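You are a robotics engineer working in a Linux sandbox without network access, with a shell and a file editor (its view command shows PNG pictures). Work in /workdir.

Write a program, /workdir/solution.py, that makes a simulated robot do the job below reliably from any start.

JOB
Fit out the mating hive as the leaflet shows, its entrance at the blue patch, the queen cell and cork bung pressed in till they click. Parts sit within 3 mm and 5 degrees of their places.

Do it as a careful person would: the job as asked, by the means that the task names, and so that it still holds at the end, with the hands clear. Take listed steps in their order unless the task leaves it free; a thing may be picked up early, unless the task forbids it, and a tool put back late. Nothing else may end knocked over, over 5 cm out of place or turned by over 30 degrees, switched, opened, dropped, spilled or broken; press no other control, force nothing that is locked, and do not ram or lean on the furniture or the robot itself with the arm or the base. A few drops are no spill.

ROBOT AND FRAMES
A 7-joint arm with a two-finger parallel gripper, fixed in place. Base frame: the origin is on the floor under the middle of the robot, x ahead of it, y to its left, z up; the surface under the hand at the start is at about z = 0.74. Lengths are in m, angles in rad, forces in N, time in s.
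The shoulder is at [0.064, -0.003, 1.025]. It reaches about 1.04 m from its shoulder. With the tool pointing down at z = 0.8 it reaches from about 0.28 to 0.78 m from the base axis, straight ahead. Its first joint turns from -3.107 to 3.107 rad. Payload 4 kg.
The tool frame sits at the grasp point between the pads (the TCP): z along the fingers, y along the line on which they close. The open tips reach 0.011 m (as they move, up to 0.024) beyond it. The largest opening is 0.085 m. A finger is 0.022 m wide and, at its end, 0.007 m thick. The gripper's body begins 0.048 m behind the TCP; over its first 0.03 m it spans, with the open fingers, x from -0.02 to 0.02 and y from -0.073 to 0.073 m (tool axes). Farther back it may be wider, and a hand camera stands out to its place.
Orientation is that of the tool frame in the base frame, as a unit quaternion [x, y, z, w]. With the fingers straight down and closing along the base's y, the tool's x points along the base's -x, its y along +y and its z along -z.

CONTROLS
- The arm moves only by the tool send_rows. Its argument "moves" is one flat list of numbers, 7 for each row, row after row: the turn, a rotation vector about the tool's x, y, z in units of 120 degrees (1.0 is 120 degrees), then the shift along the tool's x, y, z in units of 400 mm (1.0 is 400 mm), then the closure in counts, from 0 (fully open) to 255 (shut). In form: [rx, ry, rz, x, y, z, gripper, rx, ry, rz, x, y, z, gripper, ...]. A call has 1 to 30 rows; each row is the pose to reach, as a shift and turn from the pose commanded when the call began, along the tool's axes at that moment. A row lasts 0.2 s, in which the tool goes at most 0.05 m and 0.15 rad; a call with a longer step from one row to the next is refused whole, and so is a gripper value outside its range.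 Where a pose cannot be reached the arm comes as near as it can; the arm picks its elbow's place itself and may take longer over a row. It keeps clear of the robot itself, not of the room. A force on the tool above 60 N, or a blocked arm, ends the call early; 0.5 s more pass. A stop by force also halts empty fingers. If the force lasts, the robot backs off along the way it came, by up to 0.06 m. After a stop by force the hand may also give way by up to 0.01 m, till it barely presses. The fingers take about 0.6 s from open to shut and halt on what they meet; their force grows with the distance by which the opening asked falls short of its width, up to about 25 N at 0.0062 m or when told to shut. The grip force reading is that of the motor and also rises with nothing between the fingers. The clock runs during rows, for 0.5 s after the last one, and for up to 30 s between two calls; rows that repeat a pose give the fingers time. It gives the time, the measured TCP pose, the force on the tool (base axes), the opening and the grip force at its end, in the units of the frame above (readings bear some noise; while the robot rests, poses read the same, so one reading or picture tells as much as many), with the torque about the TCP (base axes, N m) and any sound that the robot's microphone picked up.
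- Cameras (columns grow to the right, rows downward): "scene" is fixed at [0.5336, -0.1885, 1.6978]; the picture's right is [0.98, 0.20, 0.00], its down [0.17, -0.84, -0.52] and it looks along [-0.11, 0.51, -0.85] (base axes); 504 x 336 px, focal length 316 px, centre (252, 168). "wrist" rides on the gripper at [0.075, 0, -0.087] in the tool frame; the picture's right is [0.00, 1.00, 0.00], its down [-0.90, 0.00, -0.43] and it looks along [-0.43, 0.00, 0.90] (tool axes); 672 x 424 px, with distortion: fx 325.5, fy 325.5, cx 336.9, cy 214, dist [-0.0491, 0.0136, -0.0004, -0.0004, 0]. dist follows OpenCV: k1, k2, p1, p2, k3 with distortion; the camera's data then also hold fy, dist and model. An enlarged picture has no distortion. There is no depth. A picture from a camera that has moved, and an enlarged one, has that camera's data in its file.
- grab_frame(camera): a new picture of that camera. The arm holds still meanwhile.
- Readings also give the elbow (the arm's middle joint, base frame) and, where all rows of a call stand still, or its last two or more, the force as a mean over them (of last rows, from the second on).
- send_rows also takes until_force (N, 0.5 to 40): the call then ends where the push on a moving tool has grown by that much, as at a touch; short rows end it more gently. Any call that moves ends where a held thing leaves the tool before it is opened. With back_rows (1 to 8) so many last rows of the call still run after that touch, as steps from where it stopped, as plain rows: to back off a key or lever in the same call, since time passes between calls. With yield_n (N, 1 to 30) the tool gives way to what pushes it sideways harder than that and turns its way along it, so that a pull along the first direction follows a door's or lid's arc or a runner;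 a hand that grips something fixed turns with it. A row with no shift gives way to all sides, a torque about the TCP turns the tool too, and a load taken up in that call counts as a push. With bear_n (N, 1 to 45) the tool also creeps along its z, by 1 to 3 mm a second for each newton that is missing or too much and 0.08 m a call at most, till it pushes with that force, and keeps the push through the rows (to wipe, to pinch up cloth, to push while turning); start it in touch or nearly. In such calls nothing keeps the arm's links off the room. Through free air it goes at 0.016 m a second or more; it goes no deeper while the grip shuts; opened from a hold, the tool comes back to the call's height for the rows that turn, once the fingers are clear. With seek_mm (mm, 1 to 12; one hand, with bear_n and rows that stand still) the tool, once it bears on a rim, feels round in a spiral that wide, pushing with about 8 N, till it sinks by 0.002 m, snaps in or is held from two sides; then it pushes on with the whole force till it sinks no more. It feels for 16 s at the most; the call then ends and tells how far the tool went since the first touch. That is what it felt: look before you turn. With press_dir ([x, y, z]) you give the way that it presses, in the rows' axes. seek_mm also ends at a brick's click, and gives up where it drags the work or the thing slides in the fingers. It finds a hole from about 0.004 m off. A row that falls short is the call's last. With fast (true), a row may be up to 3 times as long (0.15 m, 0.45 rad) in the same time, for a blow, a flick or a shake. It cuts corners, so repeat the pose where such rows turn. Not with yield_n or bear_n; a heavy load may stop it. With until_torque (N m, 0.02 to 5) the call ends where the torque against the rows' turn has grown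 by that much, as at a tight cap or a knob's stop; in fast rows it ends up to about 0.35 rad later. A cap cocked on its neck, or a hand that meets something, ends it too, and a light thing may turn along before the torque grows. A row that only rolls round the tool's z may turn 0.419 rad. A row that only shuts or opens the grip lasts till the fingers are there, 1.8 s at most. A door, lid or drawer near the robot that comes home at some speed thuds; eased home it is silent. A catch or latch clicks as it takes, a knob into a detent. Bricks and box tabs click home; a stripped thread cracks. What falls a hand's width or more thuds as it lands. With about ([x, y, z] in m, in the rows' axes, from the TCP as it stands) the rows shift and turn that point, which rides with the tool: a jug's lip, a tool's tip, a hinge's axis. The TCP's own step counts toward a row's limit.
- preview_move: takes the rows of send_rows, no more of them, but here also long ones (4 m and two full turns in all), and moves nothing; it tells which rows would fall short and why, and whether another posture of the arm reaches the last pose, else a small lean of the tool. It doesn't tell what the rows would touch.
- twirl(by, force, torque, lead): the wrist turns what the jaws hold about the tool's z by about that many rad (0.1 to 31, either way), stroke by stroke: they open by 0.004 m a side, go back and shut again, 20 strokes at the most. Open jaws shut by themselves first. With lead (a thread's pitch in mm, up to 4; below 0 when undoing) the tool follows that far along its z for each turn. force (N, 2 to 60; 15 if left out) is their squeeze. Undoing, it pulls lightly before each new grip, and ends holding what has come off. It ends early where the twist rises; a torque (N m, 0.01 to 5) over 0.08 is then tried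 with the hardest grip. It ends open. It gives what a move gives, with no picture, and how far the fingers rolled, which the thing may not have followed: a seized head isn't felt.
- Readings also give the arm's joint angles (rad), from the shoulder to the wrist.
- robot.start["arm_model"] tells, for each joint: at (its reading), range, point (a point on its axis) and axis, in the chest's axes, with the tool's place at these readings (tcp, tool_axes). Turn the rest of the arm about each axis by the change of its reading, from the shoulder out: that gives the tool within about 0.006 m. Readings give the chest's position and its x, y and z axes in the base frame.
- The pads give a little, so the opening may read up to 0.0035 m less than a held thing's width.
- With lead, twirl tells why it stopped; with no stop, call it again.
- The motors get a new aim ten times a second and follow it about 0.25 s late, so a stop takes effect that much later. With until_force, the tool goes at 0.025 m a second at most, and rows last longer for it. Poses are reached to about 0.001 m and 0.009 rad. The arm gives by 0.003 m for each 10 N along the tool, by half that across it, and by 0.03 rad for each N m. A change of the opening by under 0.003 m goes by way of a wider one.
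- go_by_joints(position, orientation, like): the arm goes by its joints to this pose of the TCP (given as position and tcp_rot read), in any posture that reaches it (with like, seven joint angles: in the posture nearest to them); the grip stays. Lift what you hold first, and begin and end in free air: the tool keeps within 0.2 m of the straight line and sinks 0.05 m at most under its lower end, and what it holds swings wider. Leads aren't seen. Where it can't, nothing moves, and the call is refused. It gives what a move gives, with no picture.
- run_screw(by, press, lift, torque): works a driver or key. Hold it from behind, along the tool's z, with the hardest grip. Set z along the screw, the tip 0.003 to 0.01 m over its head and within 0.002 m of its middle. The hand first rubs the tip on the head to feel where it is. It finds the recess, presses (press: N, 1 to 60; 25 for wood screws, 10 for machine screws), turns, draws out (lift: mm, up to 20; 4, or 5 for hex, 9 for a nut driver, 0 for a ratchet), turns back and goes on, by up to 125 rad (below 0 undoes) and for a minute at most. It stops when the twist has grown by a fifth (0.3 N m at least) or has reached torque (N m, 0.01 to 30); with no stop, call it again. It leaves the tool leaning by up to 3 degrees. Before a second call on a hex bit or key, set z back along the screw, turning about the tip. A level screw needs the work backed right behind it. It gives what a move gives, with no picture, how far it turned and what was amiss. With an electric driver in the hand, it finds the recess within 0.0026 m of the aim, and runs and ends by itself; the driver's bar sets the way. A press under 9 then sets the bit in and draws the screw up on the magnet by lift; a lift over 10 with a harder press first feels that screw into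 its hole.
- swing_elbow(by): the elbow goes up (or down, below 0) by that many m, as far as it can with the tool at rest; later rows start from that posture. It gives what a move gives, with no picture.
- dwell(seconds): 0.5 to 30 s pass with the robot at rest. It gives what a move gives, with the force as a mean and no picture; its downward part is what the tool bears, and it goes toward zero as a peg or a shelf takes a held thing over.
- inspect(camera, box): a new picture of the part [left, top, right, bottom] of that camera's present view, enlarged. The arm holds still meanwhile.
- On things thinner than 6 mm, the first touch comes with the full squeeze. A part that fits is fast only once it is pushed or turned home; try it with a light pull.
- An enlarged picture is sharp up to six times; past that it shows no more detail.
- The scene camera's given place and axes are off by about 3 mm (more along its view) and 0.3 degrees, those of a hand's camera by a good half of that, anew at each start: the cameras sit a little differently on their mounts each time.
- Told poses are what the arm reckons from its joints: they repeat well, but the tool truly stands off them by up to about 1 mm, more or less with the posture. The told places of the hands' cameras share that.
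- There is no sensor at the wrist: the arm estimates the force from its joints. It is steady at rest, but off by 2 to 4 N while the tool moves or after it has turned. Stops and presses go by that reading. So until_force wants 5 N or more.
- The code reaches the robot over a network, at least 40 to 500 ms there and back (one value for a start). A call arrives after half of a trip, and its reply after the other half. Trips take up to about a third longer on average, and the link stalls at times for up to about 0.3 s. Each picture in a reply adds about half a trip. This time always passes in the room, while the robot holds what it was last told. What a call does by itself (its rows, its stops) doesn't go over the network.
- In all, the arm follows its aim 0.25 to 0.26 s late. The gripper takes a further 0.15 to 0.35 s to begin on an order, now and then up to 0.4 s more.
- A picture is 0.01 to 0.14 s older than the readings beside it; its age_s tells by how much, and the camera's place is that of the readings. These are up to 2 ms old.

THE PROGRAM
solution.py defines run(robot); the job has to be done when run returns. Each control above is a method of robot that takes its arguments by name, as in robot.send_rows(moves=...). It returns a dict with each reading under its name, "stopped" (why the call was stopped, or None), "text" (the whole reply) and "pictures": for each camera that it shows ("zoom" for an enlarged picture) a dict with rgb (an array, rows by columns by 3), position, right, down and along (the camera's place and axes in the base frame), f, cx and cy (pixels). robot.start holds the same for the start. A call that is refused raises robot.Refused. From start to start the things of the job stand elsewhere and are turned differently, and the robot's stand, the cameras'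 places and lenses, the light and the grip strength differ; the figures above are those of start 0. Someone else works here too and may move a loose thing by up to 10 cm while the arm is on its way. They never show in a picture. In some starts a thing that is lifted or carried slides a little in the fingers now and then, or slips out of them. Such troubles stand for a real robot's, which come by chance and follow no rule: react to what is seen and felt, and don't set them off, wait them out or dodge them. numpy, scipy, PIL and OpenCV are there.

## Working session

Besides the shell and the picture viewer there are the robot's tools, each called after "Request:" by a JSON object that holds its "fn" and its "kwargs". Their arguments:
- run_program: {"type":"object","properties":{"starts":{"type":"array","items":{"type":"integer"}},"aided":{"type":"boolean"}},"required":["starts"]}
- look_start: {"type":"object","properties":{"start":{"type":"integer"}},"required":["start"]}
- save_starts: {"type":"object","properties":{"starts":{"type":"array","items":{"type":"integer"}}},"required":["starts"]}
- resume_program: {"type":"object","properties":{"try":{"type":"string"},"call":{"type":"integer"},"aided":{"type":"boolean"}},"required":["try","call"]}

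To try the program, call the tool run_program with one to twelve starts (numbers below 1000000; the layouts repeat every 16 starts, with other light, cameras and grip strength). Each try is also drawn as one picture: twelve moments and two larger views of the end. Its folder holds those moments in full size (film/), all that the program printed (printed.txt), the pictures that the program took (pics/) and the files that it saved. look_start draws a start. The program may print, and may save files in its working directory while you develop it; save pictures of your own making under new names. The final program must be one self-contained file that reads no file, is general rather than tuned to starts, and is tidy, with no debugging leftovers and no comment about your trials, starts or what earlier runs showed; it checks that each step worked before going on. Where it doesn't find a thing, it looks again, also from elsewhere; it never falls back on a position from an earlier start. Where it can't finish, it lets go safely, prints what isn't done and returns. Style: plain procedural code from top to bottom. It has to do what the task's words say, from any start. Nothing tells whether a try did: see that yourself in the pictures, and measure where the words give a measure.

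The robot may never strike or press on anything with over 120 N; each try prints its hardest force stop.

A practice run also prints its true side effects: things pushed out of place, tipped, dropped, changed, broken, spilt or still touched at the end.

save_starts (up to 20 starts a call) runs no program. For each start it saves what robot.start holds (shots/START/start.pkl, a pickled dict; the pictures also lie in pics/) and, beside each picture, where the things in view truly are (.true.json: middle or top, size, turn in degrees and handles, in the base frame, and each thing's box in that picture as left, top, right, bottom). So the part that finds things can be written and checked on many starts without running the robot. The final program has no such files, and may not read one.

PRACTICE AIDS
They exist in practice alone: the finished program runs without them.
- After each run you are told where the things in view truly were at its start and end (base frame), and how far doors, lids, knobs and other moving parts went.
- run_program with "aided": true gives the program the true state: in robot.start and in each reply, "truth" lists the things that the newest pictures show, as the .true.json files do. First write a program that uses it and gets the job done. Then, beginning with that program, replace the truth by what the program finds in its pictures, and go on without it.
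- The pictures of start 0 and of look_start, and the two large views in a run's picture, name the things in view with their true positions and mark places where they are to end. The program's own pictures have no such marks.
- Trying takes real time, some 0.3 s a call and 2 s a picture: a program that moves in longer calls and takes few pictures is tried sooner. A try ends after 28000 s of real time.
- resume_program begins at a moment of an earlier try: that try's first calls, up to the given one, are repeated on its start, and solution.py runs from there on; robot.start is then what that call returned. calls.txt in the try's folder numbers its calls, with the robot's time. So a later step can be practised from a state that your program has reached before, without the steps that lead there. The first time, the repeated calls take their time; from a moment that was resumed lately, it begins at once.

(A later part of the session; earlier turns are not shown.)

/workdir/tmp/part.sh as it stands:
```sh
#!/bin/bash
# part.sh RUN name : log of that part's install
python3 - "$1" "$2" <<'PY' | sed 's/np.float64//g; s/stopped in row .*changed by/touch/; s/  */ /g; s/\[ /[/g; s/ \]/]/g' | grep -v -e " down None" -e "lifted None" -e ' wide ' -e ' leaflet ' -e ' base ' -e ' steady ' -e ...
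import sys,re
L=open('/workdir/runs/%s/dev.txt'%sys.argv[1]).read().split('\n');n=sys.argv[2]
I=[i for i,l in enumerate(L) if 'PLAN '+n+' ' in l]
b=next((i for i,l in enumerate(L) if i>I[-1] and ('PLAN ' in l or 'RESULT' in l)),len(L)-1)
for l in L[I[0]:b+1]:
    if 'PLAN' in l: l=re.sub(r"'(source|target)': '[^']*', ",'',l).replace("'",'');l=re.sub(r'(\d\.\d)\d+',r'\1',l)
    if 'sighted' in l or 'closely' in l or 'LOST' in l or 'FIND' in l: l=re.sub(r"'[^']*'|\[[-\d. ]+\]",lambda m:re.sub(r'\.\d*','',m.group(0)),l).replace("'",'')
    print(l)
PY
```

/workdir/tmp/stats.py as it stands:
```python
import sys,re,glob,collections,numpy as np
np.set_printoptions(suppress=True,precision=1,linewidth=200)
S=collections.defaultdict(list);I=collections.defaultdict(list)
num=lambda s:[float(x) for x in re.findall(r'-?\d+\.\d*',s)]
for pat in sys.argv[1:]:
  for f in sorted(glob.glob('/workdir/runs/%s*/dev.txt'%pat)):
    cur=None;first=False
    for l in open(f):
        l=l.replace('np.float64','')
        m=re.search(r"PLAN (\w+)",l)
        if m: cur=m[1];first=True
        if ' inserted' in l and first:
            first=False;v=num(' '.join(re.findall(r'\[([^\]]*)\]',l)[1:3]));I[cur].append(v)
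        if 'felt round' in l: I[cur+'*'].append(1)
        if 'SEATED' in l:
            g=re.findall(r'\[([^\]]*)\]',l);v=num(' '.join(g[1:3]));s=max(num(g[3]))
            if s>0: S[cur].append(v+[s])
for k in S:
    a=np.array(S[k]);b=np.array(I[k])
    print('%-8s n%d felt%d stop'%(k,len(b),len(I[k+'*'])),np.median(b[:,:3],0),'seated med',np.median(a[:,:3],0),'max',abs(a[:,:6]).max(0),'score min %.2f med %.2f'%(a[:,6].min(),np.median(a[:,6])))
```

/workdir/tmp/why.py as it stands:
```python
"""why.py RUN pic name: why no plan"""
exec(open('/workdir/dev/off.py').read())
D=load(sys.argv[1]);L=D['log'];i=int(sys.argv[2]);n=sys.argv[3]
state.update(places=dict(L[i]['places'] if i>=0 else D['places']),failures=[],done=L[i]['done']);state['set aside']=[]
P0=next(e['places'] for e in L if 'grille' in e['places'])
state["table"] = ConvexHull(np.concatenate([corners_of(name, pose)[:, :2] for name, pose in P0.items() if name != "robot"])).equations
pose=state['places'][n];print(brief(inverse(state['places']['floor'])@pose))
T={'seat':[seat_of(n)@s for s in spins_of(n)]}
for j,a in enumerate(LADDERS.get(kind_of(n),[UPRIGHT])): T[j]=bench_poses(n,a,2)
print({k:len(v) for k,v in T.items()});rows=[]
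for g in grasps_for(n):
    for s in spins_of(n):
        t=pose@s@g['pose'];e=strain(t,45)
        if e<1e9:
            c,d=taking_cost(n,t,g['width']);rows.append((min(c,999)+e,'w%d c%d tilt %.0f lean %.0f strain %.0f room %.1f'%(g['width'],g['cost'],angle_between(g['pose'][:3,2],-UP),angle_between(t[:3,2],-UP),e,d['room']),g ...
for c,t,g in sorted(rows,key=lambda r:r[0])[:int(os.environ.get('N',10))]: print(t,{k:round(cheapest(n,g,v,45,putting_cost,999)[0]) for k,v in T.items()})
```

Request:
{"fn": "run_program", "kwargs": {"starts": [112,114,118,119,120,121,122,123,124,125,126,127], "aided": true}}

```text
start 112: the program ran to its end; ended at 1118 s after 653 calls; force stops 0; side effects: none; picture: runs/026_start112/film.png
truly, at the start (base frame, m): hive body middle [0.164, 0.793, 0.79], turned 131.0 degrees; floor grille middle [0.201, 0.41, 0.748], turned -50.0 degrees; feeder tub middle [0.41, 0.248, 0.786], turned -43.0 degrees; comb frame middle [0.58, 0.346, 0.788], turned -45.0 degrees; fondant block middle [0.341, 0.273, 0.78], turned -47.0 degrees; comb frame middle [0.608, 0.318, 0.788], turned -45.0 degrees; comb frame middle [0.636, 0.29, 0.788], turned -45.0 degrees; comb frame middle [0.665, 0.261, 0.788], turned -45.0 degrees; entrance gate middle [0.269, 0.332, 0.771], turned -45.0 degrees; comb frame middle [0.693, 0.233, 0.788], turned -45.0 degrees; crown board middle [0.551, 0.117, 0.753], turned -43.0 degrees; hive roof middle [0.051, 0.634, 0.769], turned -45.0 degrees; queen excluder middle [0.726, 0.2, 0.796], turned -45.0 degrees; queen cell middle [0.258, 0.463, 0.762], turned 45.0 degrees; cork bung middle [0.335, 0.386, 0.75], turned 36.0 degrees
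truly, at the end (base frame, m): hive body middle [0.438, 0.482, 0.82], turned -45.0 degrees; entrance gate middle [0.367, 0.46, 0.796], turned -45.0 degrees; hive roof middle [0.443, 0.484, 0.891], turned -45.0 degrees; leaflet middle [0.604, 0.614, 0.873], turned -38.0 degrees
The hive is fitted out.

start 114: the program ran to its end; ended at 1133 s after 714 calls; force stops 0; side effects: none; picture: runs/026_start114/film.png
truly, at the start (base frame, m): hive body middle [0.532, 0.32, 0.79], turned -87.0 degrees; floor grille middle [0.285, 0.168, 0.748], turned -100.0 degrees; feeder tub middle [0.303, -0.105, 0.786], turned 91.0 degrees; comb frame middle [0.505, -0.165, 0.788], turned -90.0 degrees; fondant block middle [0.333, -0.034, 0.78], turned -84.0 degrees; comb frame middle [0.505, -0.205, 0.788], turned -90.0 degrees; comb frame middle [0.505, -0.245, 0.788], turned -90.0 degrees; comb frame middle [0.505, -0.285, 0.788], turned -90.0 degrees; entrance gate middle [0.275, 0.045, 0.771], turned -90.0 degrees; comb frame middle [0.505, -0.325, 0.788], turned -90.0 degrees; crown board middle [0.346, -0.312, 0.753], turned -88.0 degrees; hive roof middle [0.338, 0.399, 0.769], turned -89.0 degrees; queen excluder middle [0.505, -0.372, 0.796], turned -90.0 degrees; queen cell middle [0.363, 0.07, 0.759], turned -57.0 degrees; cork bung middle [0.366, 0.039, 0.75], turned -8.0 degrees; leaflet middle [0.78, 0.011, 0.873], turned -106.0 degrees
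truly, at the end (base frame, m): hive body middle [0.5, 0.03, 0.82], turned -90.0 degrees; entrance gate middle [0.434, 0.064, 0.796], turned 90.0 degrees; hive roof middle [0.506, 0.03, 0.891], turned -90.0 degrees; leaflet middle [0.78, 0.011, 0.873], turned -106.0 degrees
The hive is fitted out.

start 118: the program ran to its end; ended at 1291 s after 713 calls; force stops 0; side effects: none; picture: runs/026_start118/film.png
truly, at the start (base frame, m): hive body middle [0.218, 0.747, 0.79], turned -42.0 degrees; floor grille middle [0.156, 0.445, 0.748], turned 49.0 degrees; feeder tub middle [0.368, 0.283, 0.786], turned -45.0 degrees; comb frame middle [0.544, 0.382, 0.788], turned -45.0 degrees; fondant block middle [0.334, 0.345, 0.78], turned -53.0 degrees; comb frame middle [0.573, 0.354, 0.788], turned -45.0 degrees; comb frame middle [0.601, 0.325, 0.788], turned -45.0 degrees; comb frame middle [0.629, 0.297, 0.788], turned -45.0 degrees; entrance gate middle [0.233, 0.368, 0.771], turned -45.0 degrees; comb frame middle [0.658, 0.269, 0.788], turned -45.0 degrees; crown board middle [0.52, 0.165, 0.753], turned -51.0 degrees; hive roof middle [0.044, 0.652, 0.769], turned -46.0 degrees; queen excluder middle [0.691, 0.235, 0.796], turned -45.0 degrees; queen cell middle [0.223, 0.499, 0.762], turned 45.0 degrees; cork bung middle [0.317, 0.425, 0.75], turned -33.0 degrees
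truly, at the end (base frame, m): hive body middle [0.403, 0.517, 0.82], turned -45.0 degrees; entrance gate middle [0.331, 0.495, 0.796], turned -45.0 degrees; hive roof middle [0.407, 0.52, 0.891], turned -45.0 degrees; leaflet middle [0.555, 0.701, 0.873], turned -43.0 degrees
The hive is fitted out.

start 119: the program ran to its end; ended at 1201 s after 743 calls; force stops 0; side effects: none; picture: runs/026_start119/film.png
truly, at the start (base frame, m): hive body middle [0.24, 0.836, 0.79], turned -116.0 degrees; floor grille middle [0.169, 0.387, 0.748], turned -29.0 degrees; feeder tub middle [0.359, 0.21, 0.786], turned -54.0 degrees; comb frame middle [0.545, 0.311, 0.788], turned -45.0 degrees; fondant block middle [0.309, 0.269, 0.78], turned -46.0 degrees; comb frame middle [0.573, 0.283, 0.788], turned -45.0 degrees; comb frame middle [0.601, 0.254, 0.788], turned -45.0 degrees; comb frame middle [0.629, 0.226, 0.788], turned -45.0 degrees; entrance gate middle [0.233, 0.297, 0.771], turned -45.0 degrees; comb frame middle [0.658, 0.198, 0.788], turned -45.0 degrees; crown board middle [0.527, 0.091, 0.753], turned -44.0 degrees; hive roof middle [0.046, 0.62, 0.769], turned -49.0 degrees; queen excluder middle [0.691, 0.164, 0.796], turned -45.0 degrees; queen cell middle [0.209, 0.462, 0.759], turned -158.0 degrees; cork bung middle [0.304, 0.34, 0.75], turned 46.0 degrees
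truly, at the end (base frame, m): hive body middle [0.403, 0.446, 0.82], turned -45.0 degrees; hive roof middle [0.408, 0.45, 0.891], turned -45.0 degrees; leaflet middle [0.62, 0.643, 0.873], turned -33.0 degrees
The hive is fitted out.

start 120: the program ran to its end; ended at 1202 s after 735 calls; force stops 0; side effects: none; picture: runs/026_start120/film.png
truly, at the start (base frame, m): hive body middle [0.594, 0.338, 0.79], turned 87.0 degrees; floor grille middle [0.332, 0.094, 0.748], turned -88.0 degrees; feeder tub middle [0.379, -0.195, 0.786], turned -101.0 degrees; comb frame middle [0.555, -0.215, 0.788], turned -90.0 degrees; fondant block middle [0.393, -0.089, 0.78], turned -91.0 degrees; comb frame middle [0.555, -0.255, 0.788], turned -90.0 degrees; comb frame middle [0.555, -0.295, 0.788], turned -90.0 degrees; comb frame middle [0.555, -0.335, 0.788], turned -90.0 degrees; entrance gate middle [0.325, -0.005, 0.771], turned -90.0 degrees; comb frame middle [0.555, -0.375, 0.788], turned -90.0 degrees; crown board middle [0.382, -0.388, 0.753], turned -93.0 degrees; hive roof middle [0.376, 0.313, 0.769], turned -92.0 degrees; queen excluder middle [0.555, -0.422, 0.796], turned -90.0 degrees; queen cell middle [0.481, 0.191, 0.759], turned -173.0 degrees; cork bung middle [0.421, -0.015, 0.75], turned 41.0 degrees
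truly, at the end (base frame, m): hive body middle [0.55, -0.021, 0.82], turned -90.0 degrees; entrance gate middle [0.484, 0.015, 0.796], turned 90.0 degrees; hive roof middle [0.556, -0.022, 0.891], turned 90.0 degrees; leaflet middle [0.836, -0.021, 0.873], turned -85.0 degrees
The hive is fitted out.

start 121: the program ran to its end; ended at 1457 s after 802 calls; force stops 0; side effects: none; picture: runs/026_start121/film.png
truly, at the start (base frame, m): hive body middle [0.299, 0.761, 0.79], turned -60.0 degrees; floor grille middle [0.28, 0.339, 0.748], turned -45.0 degrees; feeder tub middle [0.482, 0.188, 0.786], turned -51.0 degrees; comb frame middle [0.651, 0.276, 0.788], turned -45.0 degrees; fondant block middle [0.419, 0.229, 0.78], turned -37.0 degrees; comb frame middle [0.679, 0.247, 0.788], turned -45.0 degrees; comb frame middle [0.707, 0.219, 0.788], turned -45.0 degrees; comb frame middle [0.735, 0.191, 0.788], turned -45.0 degrees; entrance gate middle [0.339, 0.262, 0.771], turned -45.0 degrees; comb frame middle [0.764, 0.162, 0.788], turned -45.0 degrees; crown board middle [0.616, 0.055, 0.753], turned -50.0 degrees; hive roof middle [0.096, 0.665, 0.769], turned -44.0 degrees; queen excluder middle [0.797, 0.129, 0.796], turned -45.0 degrees; queen cell middle [0.267, 0.534, 0.759], turned -103.0 degrees; cork bung middle [0.346, 0.518, 0.75], turned -115.0 degrees
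truly, at the end (base frame, m): hive body middle [0.509, 0.41, 0.82], turned -45.0 degrees; entrance gate middle [0.438, 0.388, 0.796], turned -45.0 degrees; hive roof middle [0.513, 0.413, 0.891], turned 135.0 degrees; leaflet middle [0.722, 0.491, 0.873], turned -49.0 degrees
The hive is fitted out.

start 122: the program ran to its end; ended at 1336 s after 789 calls; force stops 0; side effects: none; picture: runs/026_start122/film.png
truly, at the start (base frame, m): hive body middle [0.596, 0.391, 0.79], turned 86.0 degrees; floor grille middle [0.343, 0.141, 0.748], turned -101.0 degrees; feeder tub middle [0.354, -0.195, 0.786], turned -117.0 degrees; comb frame middle [0.555, -0.215, 0.788], turned -90.0 degrees; fondant block middle [0.387, -0.072, 0.78], turned -136.0 degrees; comb frame middle [0.555, -0.255, 0.788], turned -90.0 degrees; comb frame middle [0.555, -0.295, 0.788], turned -90.0 degrees; comb frame middle [0.555, -0.335, 0.788], turned -90.0 degrees; entrance gate middle [0.325, -0.005, 0.771], turned -90.0 degrees; comb frame middle [0.555, -0.375, 0.788], turned -90.0 degrees; crown board middle [0.374, -0.446, 0.753], turned -97.0 degrees; hive roof middle [0.379, 0.372, 0.769], turned 89.0 degrees; queen excluder middle [0.555, -0.422, 0.796], turned -90.0 degrees; queen cell middle [0.45, 0.133, 0.759], turned -10.0 degrees; cork bung middle [0.405, 0.023, 0.75], turned 4.0 degrees; leaflet middle [0.843, 0.029, 0.873], turned -81.0 degrees
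truly, at the end (base frame, m): hive body middle [0.55, -0.021, 0.82], turned -90.0 degrees; entrance gate middle [0.484, 0.015, 0.796], turned -90.0 degrees; hive roof middle [0.555, -0.021, 0.891], turned -90.0 degrees; leaflet middle [0.843, 0.029, 0.873], turned -81.0 degrees
The hive is fitted out.

start 123: the program ran to its end; ended at 1542 s after 923 calls; force stops 0; side effects: none; picture: runs/026_start123/film.png
truly, at the start (base frame, m): hive body middle [0.193, 0.729, 0.79], turned -49.0 degrees; floor grille middle [0.15, 0.386, 0.748], turned -41.0 degrees; feeder tub middle [0.638, 0.379, 0.786], turned -137.0 degrees; comb frame middle [0.545, 0.311, 0.788], turned -45.0 degrees; fondant block middle [0.346, 0.224, 0.78], turned -46.0 degrees; comb frame middle [0.573, 0.283, 0.788], turned -45.0 degrees; comb frame middle [0.601, 0.254, 0.788], turned -45.0 degrees; comb frame middle [0.629, 0.226, 0.788], turned -45.0 degrees; entrance gate middle [0.233, 0.297, 0.771], turned -45.0 degrees; comb frame middle [0.658, 0.198, 0.788], turned -45.0 degrees; crown board middle [0.523, 0.083, 0.753], turned -41.0 degrees; hive roof middle [0.039, 0.602, 0.769], turned -53.0 degrees; queen excluder middle [0.691, 0.164, 0.796], turned -45.0 degrees; queen cell middle [0.223, 0.428, 0.762], turned 45.0 degrees; cork bung middle [0.316, 0.313, 0.75], turned 133.0 degrees
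truly, at the end (base frame, m): hive body middle [0.403, 0.446, 0.82], turned -45.0 degrees; entrance gate middle [0.332, 0.423, 0.796], turned -45.0 degrees; hive roof middle [0.407, 0.45, 0.891], turned -45.0 degrees; leaflet middle [0.615, 0.641, 0.873], turned -53.0 degrees
The hive is fitted out.

start 124: the program ran to its end; ended at 1169 s after 761 calls; force stops 0; side effects: none; picture: runs/026_start124/film.png
truly, at the start (base frame, m): hive body middle [0.214, 0.802, 0.79], turned -122.0 degrees; floor grille middle [0.129, 0.407, 0.748], turned -52.0 degrees; feeder tub middle [0.361, 0.251, 0.786], turned -58.0 degrees; comb frame middle [0.509, 0.346, 0.788], turned -45.0 degrees; fondant block middle [0.29, 0.32, 0.78], turned 160.0 degrees; comb frame middle [0.537, 0.318, 0.788], turned -45.0 degrees; comb frame middle [0.566, 0.29, 0.788], turned -45.0 degrees; comb frame middle [0.594, 0.262, 0.788], turned -45.0 degrees; entrance gate middle [0.198, 0.332, 0.771], turned -45.0 degrees; comb frame middle [0.622, 0.233, 0.788], turned -45.0 degrees; crown board middle [0.515, 0.112, 0.753], turned -40.0 degrees; hive roof middle [0.028, 0.627, 0.769], turned -49.0 degrees; queen excluder middle [0.656, 0.2, 0.796], turned -45.0 degrees; queen cell middle [0.187, 0.463, 0.762], turned 45.0 degrees; cork bung middle [0.269, 0.398, 0.75], turned 52.0 degrees
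truly, at the end (base frame, m): hive body middle [0.368, 0.479, 0.82], turned -45.0 degrees; hive roof middle [0.371, 0.483, 0.891], turned -45.0 degrees; leaflet middle [0.55, 0.641, 0.873], turned -34.0 degrees
The hive is fitted out.

start 125: the program ran to its end; ended at 1675 s after 934 calls; force stops 0; side effects: none; picture: runs/026_start125/film.png
truly, at the start (base frame, m): hive body middle [0.293, 0.667, 0.79], turned -61.0 degrees; floor grille middle [0.277, 0.323, 0.748], turned -46.0 degrees; feeder tub middle [0.478, 0.183, 0.786], turned -49.0 degrees; comb frame middle [0.651, 0.276, 0.788], turned -45.0 degrees; fondant block middle [0.416, 0.229, 0.78], turned 145.0 degrees; comb frame middle [0.679, 0.247, 0.788], turned -45.0 degrees; comb frame middle [0.707, 0.219, 0.788], turned -45.0 degrees; comb frame middle [0.735, 0.191, 0.788], turned -45.0 degrees; entrance gate middle [0.339, 0.262, 0.771], turned -45.0 degrees; comb frame middle [0.764, 0.162, 0.788], turned -45.0 degrees; crown board middle [0.616, 0.052, 0.753], turned -42.0 degrees; hive roof middle [0.152, 0.52, 0.769], turned -45.0 degrees; queen excluder middle [0.797, 0.129, 0.796], turned -45.0 degrees; queen cell middle [0.329, 0.392, 0.762], turned 45.0 degrees; cork bung middle [0.391, 0.3, 0.75], turned -128.0 degrees
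truly, at the end (base frame, m): hive body middle [0.508, 0.41, 0.82], turned -45.0 degrees; entrance gate middle [0.437, 0.389, 0.796], turned -45.0 degrees; hive roof middle [0.512, 0.414, 0.891], turned 135.0 degrees; leaflet middle [0.762, 0.56, 0.873], turned -55.0 degrees
The hive is fitted out.

start 126: the program ran to its end; ended at 496 s after 264 calls; force stops 0; side effects: none; picture: runs/026_start126/film.png
truly, at the start (base frame, m): hive body middle [0.593, 0.346, 0.79], turned -93.0 degrees; floor grille middle [0.343, 0.144, 0.748], turned -93.0 degrees; feeder tub middle [0.371, -0.128, 0.786], turned -83.0 degrees; comb frame middle [0.555, -0.165, 0.788], turned -90.0 degrees; fondant block middle [0.348, -0.016, 0.78], turned -87.0 degrees; comb frame middle [0.555, -0.205, 0.788], turned -90.0 degrees; comb frame middle [0.555, -0.245, 0.788], turned -90.0 degrees; comb frame middle [0.555, -0.285, 0.788], turned -90.0 degrees; entrance gate middle [0.325, 0.045, 0.771], turned -90.0 degrees; comb frame middle [0.555, -0.325, 0.788], turned -90.0 degrees; crown board middle [0.384, -0.358, 0.753], turned -89.0 degrees; hive roof middle [0.39, 0.36, 0.769], turned -93.0 degrees; queen excluder middle [0.555, -0.372, 0.796], turned -90.0 degrees; queen cell middle [0.41, 0.145, 0.762], turned 0.0 degrees; cork bung middle [0.42, 0.082, 0.75], turned 19.0 degrees
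truly, at the end (base frame, m): hive body middle [0.551, 0.03, 0.82], turned -90.0 degrees; floor grille middle [0.556, 0.065, 0.772], turned -90.0 degrees; feeder tub middle [0.371, -0.128, 0.786], turned -83.0 degrees; comb frame middle [0.555, -0.165, 0.788], turned -90.0 degrees; fondant block middle [0.632, 0.33, 0.78], turned -60.0 degrees; comb frame middle [0.555, -0.205, 0.788], turned -90.0 degrees; comb frame middle [0.555, -0.245, 0.788], turned -90.0 degrees; comb frame middle [0.555, -0.285, 0.788], turned -90.0 degrees; entrance gate middle [0.484, 0.065, 0.796], turned 90.0 degrees; comb frame middle [0.555, -0.325, 0.788], turned -90.0 degrees; crown board middle [0.384, -0.358, 0.753], turned -89.0 degrees; hive roof middle [0.39, 0.36, 0.769], turned -93.0 degrees; queen excluder middle [0.555, -0.372, 0.796], turned -90.0 degrees; queen cell middle [0.41, 0.145, 0.762], turned 0.0 degrees; cork bung middle [0.42, 0.082, 0.75], turned 19.0 degrees
Not fitted: excluder, tub, fondant, frame 1, frame 2, frame 3, frame 4, frame 5, crown, cell, bung, roof

start 127: the program ran to its end; ended at 1550 s after 875 calls; force stops 0; side effects: none; picture: runs/026_start127/film.png
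truly, at the start (base frame, m): hive body middle [0.171, 0.718, 0.79], turned -59.0 degrees; floor grille middle [0.174, 0.375, 0.748], turned -45.0 degrees; feeder tub middle [0.426, 0.127, 0.786], turned 133.0 degrees; comb frame middle [0.545, 0.311, 0.788], turned -45.0 degrees; fondant block middle [0.358, 0.248, 0.78], turned -87.0 degrees; comb frame middle [0.573, 0.283, 0.788], turned -45.0 degrees; comb frame middle [0.601, 0.254, 0.788], turned -45.0 degrees; comb frame middle [0.629, 0.226, 0.788], turned -45.0 degrees; entrance gate middle [0.233, 0.297, 0.771], turned -45.0 degrees; comb frame middle [0.658, 0.198, 0.788], turned -45.0 degrees; crown board middle [0.61, -0.018, 0.753], turned 141.0 degrees; hive roof middle [0.048, 0.547, 0.769], turned -45.0 degrees; queen excluder middle [0.691, 0.164, 0.796], turned -45.0 degrees; queen cell middle [0.206, 0.466, 0.752], turned -133.0 degrees; cork bung middle [0.298, 0.347, 0.75], turned 12.0 degrees
truly, at the end (base frame, m): hive body middle [0.403, 0.444, 0.82], turned -45.0 degrees; entrance gate middle [0.331, 0.422, 0.796], turned -45.0 degrees; hive roof middle [0.407, 0.447, 0.891], turned -45.0 degrees; leaflet middle [0.685, 0.545, 0.873], turned -65.0 degrees
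The hive is fitted out.
```

```bash
cd /workdir; export OMP_NUM_THREADS=1 OPENBLAS_NUM_THREADS=1; tmp/part.sh 026_start126 excluder | cut -c1-220; python3 tmp/final.py runs/026_*; python3 tmp/stats.py 026;  grep -H "FIND AGAIN\|LOST\|UNWIND" runs/026_*/dev.txt | sed 's/runs.026_start//;s/.dev.txt//' | cut -d'[' -f1,2 | tr '\n' ';'
```

```text
[263 489s p54] PLAN excluder None
[264 495s p54] PRINT Not fitted: excluder, tub, fondant, frame 1, frame 2, frame 3, frame 4, frame 5, crown, cell, bung, roof
[264 495s p54] USAGE 251 MB 111 s cpu

/026_start112: floor est [-1.4  1.4] body[-1.4  1.7  0. ] gate[-1.2  2.5  0. ] excluder[-2.6  0.8  0. ] tub[-2.1  0.7  0. ] fondant[0.  2.8 1. ] frame 2[-1.8  1.2  0. ] frame 4[-2.   1.7  0. ] frame 5[-1.1  1.6  0. ] roof[0.8 1.7 0. ]
/026_start114: floor est [ 0.3 -1.5]
/026_start118: floor est [-1.1 -0.6] fondant[-2.  -1.5  1. ] y-2 t0 frame 4[-1.9  0.4  0. ]
/026_start119: floor est [-0.9 -0.4] excluder[-1.9  0.5  0. ] tub[-0.  2.  0.] fondant[ 0.7 -0.1  1. ] y2 t0 frame 2[-1.8 -0.4  0. ]
/026_start120: floor est [0.5 0.4] roof[2.  1.2 0. ]
/026_start121: floor est [0.3 0.5] excluder[-1.4  1.9  0. ] fondant[0.4 0.5 1. ] y2 t0
/026_start122: floor est [ 0.8 -0.1]
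/026_start123: floor est [-0.7  0.4] fondant[0.7 1.7 1. ]
/026_start124: floor est [ 0.3 -1.4] excluder[-0.4 -2.2  0. ] tub[-0.  -3.7  0. ] frame 2[ 1.7 -0.7  0. ] frame 4[ 1.5 -1.5  0. ] frame 5[ 1.  -1.5  0. ]
/026_start125: floor est [-0.6 -0.9] excluder[-2.1  1.4  0. ] tub[0.4 2.  0. ] fondant[1.8 0.6 1. ] frame 3[-1.9 -0.   0. ]
/026_start126: floor est [ 0.4 -0.4] excluder[344.2   0.4 -22. ] y0 t3 tub[  67.3 -184.4  -30. ] y7 t0 fondant[-391.5   75.3  -33. ] y30 t0 frame 1 ? frame 2 ? frame 3 ? frame 4 ? frame 5 ? crown[ 388.5 -170.7 -124. ] y1 t0 cell[ -65.1 -146.2 -109. ] bung[-142.6 -136.  -130. ] roof[-329.5 -166.8 -122. ] y-3 t0
/026_start127: floor est [ 1.  -1.4] frame 3[ 2.  -0.9  0. ]
grille   n12 felt0 stop [0.1 0.6 0.1] seated med [0.  0.4 0.2] max [0.9 1.1 1.3 0.3 0.4 0.3] score min 0.51 med 0.70
body     n12 felt1 stop [-0.1  0.   0.4] seated med [ 0.1  0.4 -0.3] max [1.  1.3 0.7 0.2 0.3 0.3] score min 0.50 med 0.65
gate     n13 felt0 stop [ 0.2 -0.1 -0.6] seated med [ 0.5 -0.5  0.4] max [1.  0.9 0.9 0.4 0.1 0.2] score min 0.18 med 0.67
excluder n12 felt7 stop [ 0.4  0.1 -0.8] seated med [0.5 0.7 1. ] max [1.  1.5 1.3 0.7 0.8 0.4] score min 0.48 med 0.55
tub      n11 felt0 stop [  0.5   0.1 -21.2] seated med [-0.3 -0.4 -0.1] max [2.2 2.7 0.6 0.3 0.5 1.8] score min 0.61 med 0.75
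fondant  n11 felt0 stop [  0.3   0.1 -25.7] seated med [-0.1  0.2  0. ] max [7.2 7.6 1.5 0.8 0.5 2.4] score min 0.03 med 0.80
frame    n53 felt0 stop [ 0.2  0.  -1.4] seated med [0.4 0.1 0.8] max [1.7 1.5 2.  0.7 1.  0.4] score min 0.52 med 0.64
crown    n11 felt0 stop [ 0.3 -0.2 -0.5] seated med [-0.2  0.   0.4] max [1.1 1.  0.6 0.2 0.1 0.3] score min 0.79 med 0.83
cell     n11 felt0 stop [ 0.3  0.  -0.8] seated med [ 0.  -0.1  0.5] max [0.2 0.7 1.4 0.1 0.1 0. ] score min 0.67 med 0.77
bung     n11 felt0 stop [ 0.4 -0.2 -1.1] seated med [0.2 0.1 0.3] max [0.3 0.5 0.5 0.1 0.1 0. ] score min 0.72 med 0.78
roof     n11 felt0 stop [0.  0.2 0.1] seated med [ 0.6  0.3 -0.2] max [2.4 1.1 0.9 0.3 0.3 0.3] score min 0.59 med 0.68
114:[190 338s p35] UNWIND ;114:[562 898s p90] FIND AGAIN cell ;118:[126 260s p27] LOST body ;118:[127 262s p27] FIND AGAIN body ;119:[127 236s p27] LOST body ;119:[128 238s p27] FIND AGAIN body ;119:[397 694s p70] LOST frame 1 ;119:[398 696s p70] FIND AGAIN frame 1 ;120:[390 649s p64] LOST frame 3 ;120:[391 651s p64] FIND AGAIN frame 3 ;120:[581 958s p100] FIND AGAIN cell ;121:[409 776s p66] LOST frame 2 ;121:[410 778s p66] FIND AGAIN frame 2 ;121:[468 886s p82] LOST frame 2 ;121:[469 888s p82] FIND AGAIN frame 2 ;122:[175 337s p34] FIND AGAIN gate ;122:[305 557s p61] FIND AGAIN tub ;123:[192 345s p38] FIND AGAIN gate ;123:[246 444s p54] FIND AGAIN gate ;123:[315 567s p71] FIND AGAIN gate ;123:[377 675s p86] FIND AGAIN gate ;123:[461 824s p104] UNWIND ;124:[119 213s p27] FIND AGAIN body ;125:[81 171s p21] FIND AGAIN grille ;125:[335 688s p64] UNWIND ;125:[345 707s p65] FIND AGAIN excluder ;125:[479 948s p87] LOST fondant ;125:[494 971s p90] FIND AGAIN fondant ;126:[175 336s p34] FIND AGAIN fondant ;127:[83 174s p22] FIND AGAIN grille ;127:[670 1201s p118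] FIND AGAIN cell ;127:[795 1417s p143] FIND AGAIN roof ;
```

```bash
cd /workdir; export OMP_NUM_THREADS=1 OPENBLAS_NUM_THREADS=1; python3 tmp/why.py 026_start126 -1 excluder; grep -i "leaflet\|confirm" runs/026_start126/dev.txt | cut -c1-170;  tmp/part.sh 026_start126 gate | cut -c1-200 | head -20; echo; tmp/part.sh 026_start124 tub | cut -c1-200;  tmp/part.sh 026_start124 fondant | cut -c1-200
```

```text
[148.45  -0.41 -21.91] [   4.5    -0.14 -179.77]
{'seat': 4}
w4 c24 tilt 0 lean 3 strain 2 room -5.3 {'seat': 0}
w4 c0 tilt 0 lean 3 strain 2 room -5.2 {'seat': 0}
w4 c12 tilt 0 lean 3 strain 2 room -5.2 {'seat': 0}
w4 c24 tilt 8 lean 8 strain 5 room -5.4 {'seat': 5}
w4 c0 tilt 8 lean 8 strain 5 room -5.3 {'seat': 5}
w4 c12 tilt 8 lean 8 strain 5 room -5.2 {'seat': 5}
w4 c24 tilt 8 lean 9 strain 5 room -5.4 {'seat': 5}
w4 c0 tilt 8 lean 9 strain 5 room -5.3 {'seat': 5}
w4 c12 tilt 8 lean 9 strain 5 room -5.2 {'seat': 5}
w4 c24 tilt 16 lean 16 strain 10 room -5.5 {'seat': 10}
[9 20s p1] confirm floor [(np.float64(0.88), '[555.9  28.9 771. ] [ -0.     0.07 -89.83]'), (np.float64(0.57), '[555.9   9.7 770.6] [  0.06   0.04 -89.78]')]
[37 57s p10] leaflet 0.47 [ 79. 290. -30.] [ 0.  0. 12.]
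[37 57s p10] LEAFLET [ 77.8 283.1 -28. ] [-0.16  0.03 12.91]
[41 67s p11] confirm body [(np.float64(0.63), '[597.5 345.6 739.6] [ -0.12   0.02 -92.99]'), (np.float64(0.47), '[599.  373.4 739.9] [ -0.07   0.07 -92.99]')]
[45 74s p12] confirm roof [(np.float64(0.91), '[389.7 359.8 739.6] [ 0.02  0.12 86.6 ]'), (np.float64(0.65), '[390.9 380.5 739.5] [ -0.09  -0.02 -93.4 ]')]
[49 83s p13] confirm crown [(np.float64(0.9), '[ 382.9 -356.9  740. ] [  0.03   0.04 -88.59]'), (np.float64(0.56), '[ 383.4 -377.1  740.1] [ 0.01  0.01 91.38]')]
[52 89s p14] confirm combs [(np.float64(0.67), '[ 554.6 -243.6  747.6] [ 0.15 -0.09 90.  ]'), (np.float64(0.54), '[ 534.7 -243.7  747.8] [  0.13   0.08 -90.07]')]
[56 98s p15] confirm tub [(np.float64(0.71), '[ 369.7 -127.4  740.1] [ 0.13  0.06 97.05]'), (np.float64(0.51), '[ 372.9 -127.   740. ] [ 0.07 -0.02 97.07]')]
[60 104s p16] confirm fondant [(np.float64(0.81), '[347.5 -15.6 740. ] [  0.01   0.01 -86.71]'), (np.float64(0.47), '[335.1 -16.3 740. ] [  0.    -0.01 -86.78]')]
[65 116s p17] confirm gatehead [(np.float64(0.92), '[325.   44.9 745. ] [ 0.    0.   89.88]'), (np.float64(0.61), '[325.1  52.9 745. ] [-0.01 -0.   89.9 ]')]
[69 122s p18] confirm grille [(np.float64(0.66), '[343.  144.2 739.6] [ 0.06 -0.   86.75]'), (np.float64(0.66), '[343.  144.2 739.6] [ 0.05  0.   86.75]')]
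[73 137s p19] confirm bung [(np.float64(0.78), '[420.3  82.4 740.1] [  0.     0.   171.04]'), (np.float64(0.51), '[420.5  82.9 760. ] [-13.89 179.46  -0.  ]')]
[76 153s p20] confirm cell [(np.float64(0.72), '[410.3 144.9 743. ] [ -0.01  -0.   167.07]'), (np.float64(0.64), '[410.3 144.9 740.1] [ -0.03  -0.01 115.7 ]')]
[77 153s p20] leaflet 0.42 [ 79. 297. -30.] [ 0.  0. 12.]
[113 206s p25] leaflet 0.49 [ 79. 297. -30.] [-0.  0. 12.]
[150 272s p31] leaflet 0.44 [ 79. 297. -30.] [-0. -0. 12.]
[263 489s p54] leaflet 0.54 [ 79. 297. -30.] [ 0. -0. 12.]
[150 272s p31] PLAN gate {pose: [-0. 0. 89.] [127.2 127.2 0.], width: 36, cost: (0.1), name: fondant, opening: 50, room: 6.0, height: 0}
[160 307s p33] seen fondant [0.1 0. -0.] [-0.18 0.02 -0.08] 0.65 joints [20. 17. 28. 132. -14. 34. 23.]
[164 314s p33] shut 36.0 31.7 [-0.2 0.1 -0.4] [0.1 -0.05 -0.22] [-0.6 -0.3 -0.1]
[169 326s p34] in hand fondant [0.1 0.3 -0.2] [0.23 -0.07 -0.05] 0.71 5
[171 331s p34] set down [0.1 -0.2 -0.3] [-0.04 0.12 0.26] [-0.1 0. -0.8]
[175 336s p34] FIND AGAIN fondant [631 330 740] [0 -0 -60]
[191 355s p39] sighted fondant [632 330 770] [((0.97), [631 330 740] [0 -0 -60]), ((0.75), [630 329 822] [-151 87 -10]), ((0.75), [670 352 774] [-50 -87 92])]
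[220 402s p48] closely fondant 9 [((0.75), [631 330 740] [-0 0 -60]), ((0.37), [593 311 778] [52 90 90]), ((0.32), [613 316 776] [-52 25 -57])]
[220 402s p48] PLAN gate {pose: [-0. 14.5 55.1] [118.7 118.7 -16.6], width: 44, cost: (28.6), name: gate, opening: 58, room: 6.0, height: 0, seated: True}
[229 430s p50] seen gate [-0.4 -0.3 0.3] [0.03 0.03 0.02] 0.84 joints [17. 28. 13. 120. -10. 49. 3.]
[233 437s p50] shut 44.0 31.3 [-0.2 0. -0.1] [-0.01 0.1 0.26] [1.2 -0.5 -0.5]
[239 450s p51] in hand gate [-0.1 -0.2 -0.] [-0.65 0.19 0.06] 0.78 5
[242 454s p52] in hand gate [-0. 0.2 0.1] [-0.01 0.04 0.05] 0.78 5
[249 465s p52] inserted touch 0 [-0.2 0. -0.7] [-0.04 0.14 0.29] [0.5 0.6 0.7] False
[262 489s p54] SEATED gate [0.3 -0.4 0.5] [0.1 -0.02 -0.01] [0.71] (0.9308510638297872, (0.945))
[263 489s p54] PLAN excluder None

[260 476s p51] PLAN tub {pose: [-0. 0. 99.9] [127.2 127.2 0.], width: 50, cost: (63.4), name: tub, opening: 64, room: 6.0, height: 21, seated: True}
[270 492s p53] seen tub [-0.1 0.7 0.1] [-0.06 0.04 -0.03] 0.77 joints [42. 25. 3. 112. -2. 43. -6.]
[274 498s p53] shut 49.9 44.3 [0.1 0.3 -0.3] [0.13 0.09 0.1] [0.2 -0.5 -0.2]
[278 505s p54] in hand tub [0. -0. -0.] [-0.06 -0.08 0.07] 0.74 5
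[285 517s p54] inserted None 21 [0.1 -0.4 -21.2] [-0.04 -0.07 -0.2] [0.6 -0.1 -1.3] False
[293 526s p55] SEATED tub [-0.1 0.3 0.1] [-0.1 0.06 0.19] [0.69] (0.7043010752688172, (0.93))
[294 526s p55] PLAN fondant {pose: [-0. 0. 89.] [127.2 127.2 0.], width: 36, cost: (75.4), name: fondant, opening: 50, room: 6.0, height: 25, seated: True}
[294 526s p55] PLAN fondant {pose: [-0. 0. 89.] [127.2 127.2 0.], width: 36, cost: (75.4), name: fondant, opening: 50, room: 6.0, height: 25, seated: True}
[302 539s p57] seen fondant [0.4 0.6 -0.] [-0.12 0.01 0.04] 0.62 joints [48. 27. -8. 112. 5. 41. 10.]
[306 545s p57] shut 36.0 43.8 [0.7 0.2 -0.3] [-0.03 -0.04 0.15] [-0.6 -0.1 -0.1]
[310 552s p58] in hand fondant [-0.3 -0.4 0.3] [-0.13 0.17 0.1] 0.63 5
[317 564s p58] inserted None 26 [-0.5 0.4 -26.] [0.07 0.17 0.1] [0. -0.4 -3.3] False
[325 573s p59] SEATED tub [1.5 1.8 0.6] [0.44 0.15 -0.08] [0.62] (0.603448275862069, (0.58))
[329 576s p60] SEATED fondant [5.6 3.6 0.] [0. 0. -0.] [0.81] (0.9344262295081968, (0.915))
[347 604s p61] SEATED tub [0.8 -0.7 -0.1] [0.05 0.23 0.02] [0.77] (0.37681159420289856, (0.345))
[351 608s p62] SEATED fondant [6.4 2. 0.] [0. 0. -0.] [0.8] (0.8070175438596491, (0.855))
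[362 626s p63] SEATED tub [-0.7 -1.1 -0.2] [0.04 0.07 0.12] [0.82] (0.45901639344262296, (0.305))
[366 629s p64] SEATED fondant [0.4 0.8 0.] [0. 0. -0.8] [0.84] (0.7933333333333333, (0.75))
[367 629s p64] PLAN frame 1 {pose: [-0. 0. 97.4] [127.2 127.2 0.], width: 18, cost: (26.3), name: frame 1, opening: 27, room: 4.5, height: 4, seated: True}
```

```bash
cd /workdir; tmp/part.sh 026_start123 gate | cut -c1-190; echo; tmp/part.sh 026_start125 excluder | cut -c1-170
```

```text
[145 269s p30] PLAN gate {pose: [-0. -14.5 55.1] [-118.7 -118.7 -16.6], width: 44, cost: (20.5), name: gate, opening: 58, room: 6.0, height: 0, seated: True}
[154 286s p32] seen gate [-0.4 -0.2 0.1] [0.06 -0.03 -0.] 0.8 joints [77. 19. 16. 141. -2. 6. -16.]
[158 293s p32] shut 44.0 21.2 [0.4 0.1 0.] [-0.05 0.09 -0.1] [0.4 -0.5 -1.4]
[162 300s p33] in hand gate [-0.1 -0.2 0.1] [-0.33 0.13 0.03] 0.9 5
[165 304s p34] in hand gate [0. 16.4 0.8] [1.5 -0.01 -0.] 0.69 33
[172 317s p34] inserted touch 0 [0.4 -0.5 -0.7] [0.02 0.48 0.17] [-0.2 0. 0.1] False
[174 319s p34] >> send_rows ['heard: thud']
[184 336s p36] SEATED gate [1. -0.6 -0.1] [-0.16 0.06 0.06] [0.19] (0.0, (0.945))
[192 345s p38] SEATED gate [0.7 -0.9 -0.9] [0.32 -0.02 0.02] [0.18] (0.0, (0.92))
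[192 345s p38] FIND AGAIN gate [331 423 770] [0 -0 -45]
[208 364s p43] sighted gate [332 423 770] [((0.86), [241 324 743] [26 112 112]), ((0.6), [228 361 739] [-56 82 -93]), ((0.39), [267 363 739] [-9 1 -26])]
[237 408s p52] closely gate 9 [((0.65), [240 323 743] [26 112 112]), ((0.39), [228 362 742] [78 49 49]), ((0.29), [234 353 739] [2 -2 -116])]
[237 408s p52] PLAN gate {pose: [0. 19.8 42.] [69.2 69.2 -69.2], width: 44, cost: (12.5), name: gate, opening: 58, room: 6.0, height: 0}
[245 442s p54] seen gate [15.4 0.2 24.7] [-0.03 0.06 -0.05] 0.36 joints [42. 41. -27. 112. 31. 34. 153.]
[246 444s p54] FIND AGAIN gate [240 323 743] [26 112 112]
[263 470s p59] sighted gate [253 347 770] [((0.83), [238 355 743] [26 112 112]), ((0.56), [277 368 742] [57 -89 -88]), ((0.37), [271 365 744] [-4 0 63])]
[292 510s p68] closely gate 9 [((0.6), [238 355 743] [26 112 112]), ((0.36), [225 393 744] [80 49 49]), ((0.21), [260 399 740] [-0 0 153])]
[292 510s p68] PLAN gate {pose: [-0. -21.9 3.7] [-58.1 -58.1 -75.7], width: 44, cost: (20.5), name: gate, opening: 58, room: 6.0, height: 0}
[300 540s p70] seen gate [-0.3 -0.1 -0.7] [0.05 -0.01 -0.03] 0.72 joints [61. 32. -2. 130. 17. 3. -15.]
[304 546s p70] shut 44.0 20.5 [-0.2 0.4 0.1] [0.23 0.03 -0.23] [-0.3 0.1 0.5]
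[309 557s p71] in hand gate [-0. 0.5 0.3] [0.36 -0.1 -0.] 0.68 5
[311 561s p71] set down [0.1 0.4 0.2] [0.12 0.11 0.21] [-0.5 0.1 0.7]
[315 567s p71] FIND AGAIN gate [205 641 742] [-63 76 -76]
[328 583s p75] sighted gate [231 637 770] [((0.81), [205 641 742] [-63 76 -76]), ((0.58), [238 664 741] [86 -8 -7]), ((0.35), [229 611 739] [-3 -1 -9])]
[354 620s p83] closely gate 8 [((0.67), [205 641 743] [73 61 61]), ((0.32), [229 610 743] [9 122 121]), ((0.18), [234 617 740] [-0 0 -10])]
[354 620s p83] PLAN gate {pose: [-0. -19.8 42.] [-69.2 -69.2 -69.2], width: 44, cost: (3.1), name: gate, opening: 58, room: 6.0, height: 0}
[362 646s p85] seen gate [0.2 0.1 0.3] [0.25 -0.06 0.] 0.77 joints [78. 63. 11. 52. -11. 66. -78.]
[366 653s p85] shut 44.0 21.1 [-0.3 -0.2 -0.] [0.01 -0.01 -0.16] [0. 0. -0.1]
[371 665s p86] in hand gate [-0. -0. 0.2] [0.31 0.01 0.12] 0.8 5
[373 669s p86] set down [-0.4 -0.5 -0.8] [0.14 -0.06 -0.34] [0.5 -0.1 1.]
[377 675s p86] FIND AGAIN gate [198 353 743] [-80 -46 47]
[394 694s p91] sighted gate [176 367 770] [((0.81), [198 353 743] [-80 -46 46]), ((0.54), [165 340 737] [22 101 113]), ((0.45), [158 343 742] [30 107 112])]
[424 739s p100] closely gate 9 [((0.6), [198 353 743] [52 -90 -90]), ((0.36), [188 392 743] [-28 -111 109]), ((0.25), [184 383 739] [-0 -0 150])]
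[424 739s p100] PLAN gate {pose: [-0. 21.6 53.8] [98.8 98.8 -44.0], width: 44, cost: (71.6), name: gate, opening: 58, room: 6.0, height: 0, seated: True}
[433 769s p102] seen gate [-0.3 -0.3 1.] [-0.15 0.01 -0.] 0.65 joints [105. 52. 8. 98. 29. 61. -150.]
[437 775s p102] shut 44.0 20.7 [0.4 0.1 -0.4] [0.11 0.15 -0.14] [-0.1 0.5 0.1]
[444 792s p103] in hand gate [0.3 -0.6 -0.7] [-0.37 -0.35 -0.01] 0.59 33
[448 799s p104] in hand gate [0. 0.2 0.1] [0.01 -0.04 -0.] 0.63 5
[455 811s p104] inserted touch 0 [-0.1 -0. 0.1] [0.04 -0.15 0.16] [0.5 0.5 1.1] False
[461 824s p104] UNWIND [105. 38. 97. 74. -39. 107. -154.]
[470 846s p106] SEATED gate [0.7 -0.7 0.6] [0.26 -0.02 0.06] [0.7] (0.9866666666666667, (0.945))
[471 846s p106] PLAN excluder {pose: [-0. 0. 98.5] [127.2 127.2 0.], width: 4, cost: (2.5), name: excluder, opening: 18, room: 6.0, height: 0, seated: True}

[234 429s p50] PLAN excluder {pose: [-0. -9.3 100.6] [-118.7 -118.7 -16.6], width: 4, cost: (20.9), name: excluder, opening: 18, room: 6.0, height: 0, seated: True}
[242 445s p52] seen excluder [2.4 -2.1 0.8] [-1.77 -1.06 -0.01] 0.74 joints [6. 62. 8. 35. -21. 74. 46.]
[246 452s p52] shut 4.0 38.5 [0.2 -0.6 0.] [0.16 0.22 0.29] [1. -0.6 3.1]
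[251 462s p53] in hand excluder [-0. -2. -1.1] [-0.79 0.01 0.03] 0.64 5
[257 472s p53] inserted touch 0 [24.6 0.1 -80.6] [-0.07 0.74 -0.28] [1.4 -0.5 0.5] False
[259 474s p54] in hand excluder [0.3 -0.4 -0.7] [0.28 -0.15 0.02] 0.65 5
[260 492s p54] >> send_rows ['the tool went since the first touch: [0.0, 0.0007, -0.0016]']
[260 492s p54] felt round [22.7 -0.2 -78.7] [0.06 1.2 -1.03] [-2.7 0.9 8.2] False
[265 498s p55] in hand excluder [0.5 0.6 -0.2] [0.26 -0.31 -0.04] 0.7 5
[271 508s p55] inserted touch 0 [23.8 -0.4 -79.8] [-0.18 0.31 0.] [0.1 -0.8 0.6] False
[273 509s p56] in hand excluder [1.3 0. -0.2] [0.24 -0.78 0.01] 0.77 5
[274 527s p56] >> send_rows ['the tool went since the first touch: [-0.0011, 0.0003, -0.0019]']
[274 527s p56] felt round [22.5 -2.6 -78.2] [-0.59 1.41 -0.75] [-2.9 -0.6 10.1] False
[279 534s p57] in hand excluder [0.1 0.6 -0.1] [0.27 -0.05 0.] 0.74 5
[285 543s p57] inserted touch 0 [23.8 -1.4 -79.2] [0.05 0.39 -0.11] [-2.3 -1.1 3.2] False
[287 544s p58] in hand excluder [-0. 0.1 -0.2] [0.23 0.01 -0.01] 0.76 5
[288 562s p58] >> send_rows ['the tool went since the first touch: [0.0003, 0.0011, -0.0004]']
[288 562s p58] felt round [23.4 -1.8 -78.4] [-0.07 0.8 1.34] [-4.2 -2.7 9.9] False
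[293 569s p59] in hand excluder [0. 0.3 -0.3] [0.34 -0.02 0.03] 0.73 5
[299 578s p59] inserted touch 0 [20.9 -1.5 -79.] [-0.01 0.71 0.12] [-2. -2.9 0.6] False
[301 580s p60] in hand excluder [-0. 0.4 0.2] [0.12 -0.01 -0.06] 0.77 5
[302 598s p60] >> send_rows ['the tool went since the first touch: [0.0, 0.0001, -0.0013]']
[302 598s p60] felt round [19.9 -1.7 -78.6] [-0.08 0.94 -1.74] [0.5 -4. 3.7] False
[307 604s p61] in hand excluder [-0.1 0.4 -0.5] [0.39 0.05 -0.02] 0.75 5
[313 614s p61] inserted touch 0 [20.5 0.1 -78.8] [0.02 0.71 -0.09] [0.4 1. 0.8] False
[315 616s p62] in hand excluder [0.1 0.4 0.3] [0.08 -0.04 0.08] 0.76 5
[316 634s p62] >> send_rows ['the tool went since the first touch: [0.0, 0.0007, -0.0012]']
[316 634s p62] felt round [20.6 -0.8 -77.9] [0.05 0.64 0.93] [-2.9 -0.3 9.2] False
[321 640s p63] in hand excluder [-0.1 1.6 -2.1] [1.25 0.03 -0.03] 0.76 5
[327 649s p63] inserted touch 0 [18.6 -3. -83.6] [0.04 -0.7 -0.35] [1.4 -1.6 0.7] False
[329 651s p64] in hand excluder [0. 0.3 0.6] [-0.05 -0.01 -0.05] 0.77 5
[330 668s p64] >> send_rows ['the tool went since the first touch: [-0.0003, -0.0031, -0.0745]']
[330 668s p64] felt round [-0. 0.3 -12.] [0.16 1.47 0.21] [-1.5 -0.5 0.] False
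[335 688s p64] UNWIND [12. 17. 5. 63. -1. 101. 37.]
[340 699s p65] in hand excluder [0.1 -0.4 1.] [-0.26 -0.02 0.05] 0.73 5
[341 701s p65] set down [4.4 -2.2 -21.6] [0.33 -0.65 0.03] [-2.2 -1.4 1.6]
[345 707s p65] FIND AGAIN excluder [792 130 769] [0 3 -44]
[355 719s p68] sighted excluder [795 128 770] [((0.53), [791 133 844] [64 155 -13]), ((0.52), [790 132 843] [64 152 -1]), ((0.59), [793 128 748] [-1 -2 -44])]
[378 756s p75] closely excluder 7 [((0.62), [794 129 748] [-0 -2 -45]), ((0.43), [791 132 845] [64 154 -7]), ((0.48), [758 96 789] [-85 33 -36])]
[378 756s p75] PLAN excluder {pose: [-0. 4.1 99.8] [123.1 123.1 -8.6], width: 4, cost: (16.9), name: excluder, opening: 18, room: 6.0, height: 0, seated: True}
[387 782s p77] seen excluder [-1.2 0.7 -0.2] [0.21 0.35 -0.02] 0.72 joints [15. 66. 32. 28. -33. 83. -136.]
[391 789s p77] shut 4.0 39.0 [-0.3 -0.1 -0.6] [-0.2 -0.04 0.18] [-1.5 0.8 -3.4]
[397 804s p78] in hand excluder [-0.2 -0.2 -1.] [-0.31 0.07 0.02] 0.72 5
[404 820s p78] inserted touch 0 [0.7 0.6 -0.8] [-0.1 -0.01 -0.08] [-0.4 1.6 2.1] False
[415 835s p80] SEATED excluder [-0.8 1. 0.8] [0.34 0.47 -0.07] [0.59] (0.7707182320441989, (0.92))
[416 835s p80] PLAN tub {pose: [-0. 0. 99.9] [127.2 127.2 0.], width: 50, cost: (63.6), name: tub, opening: 64, room: 6.0, height: 21, seated: True}
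```

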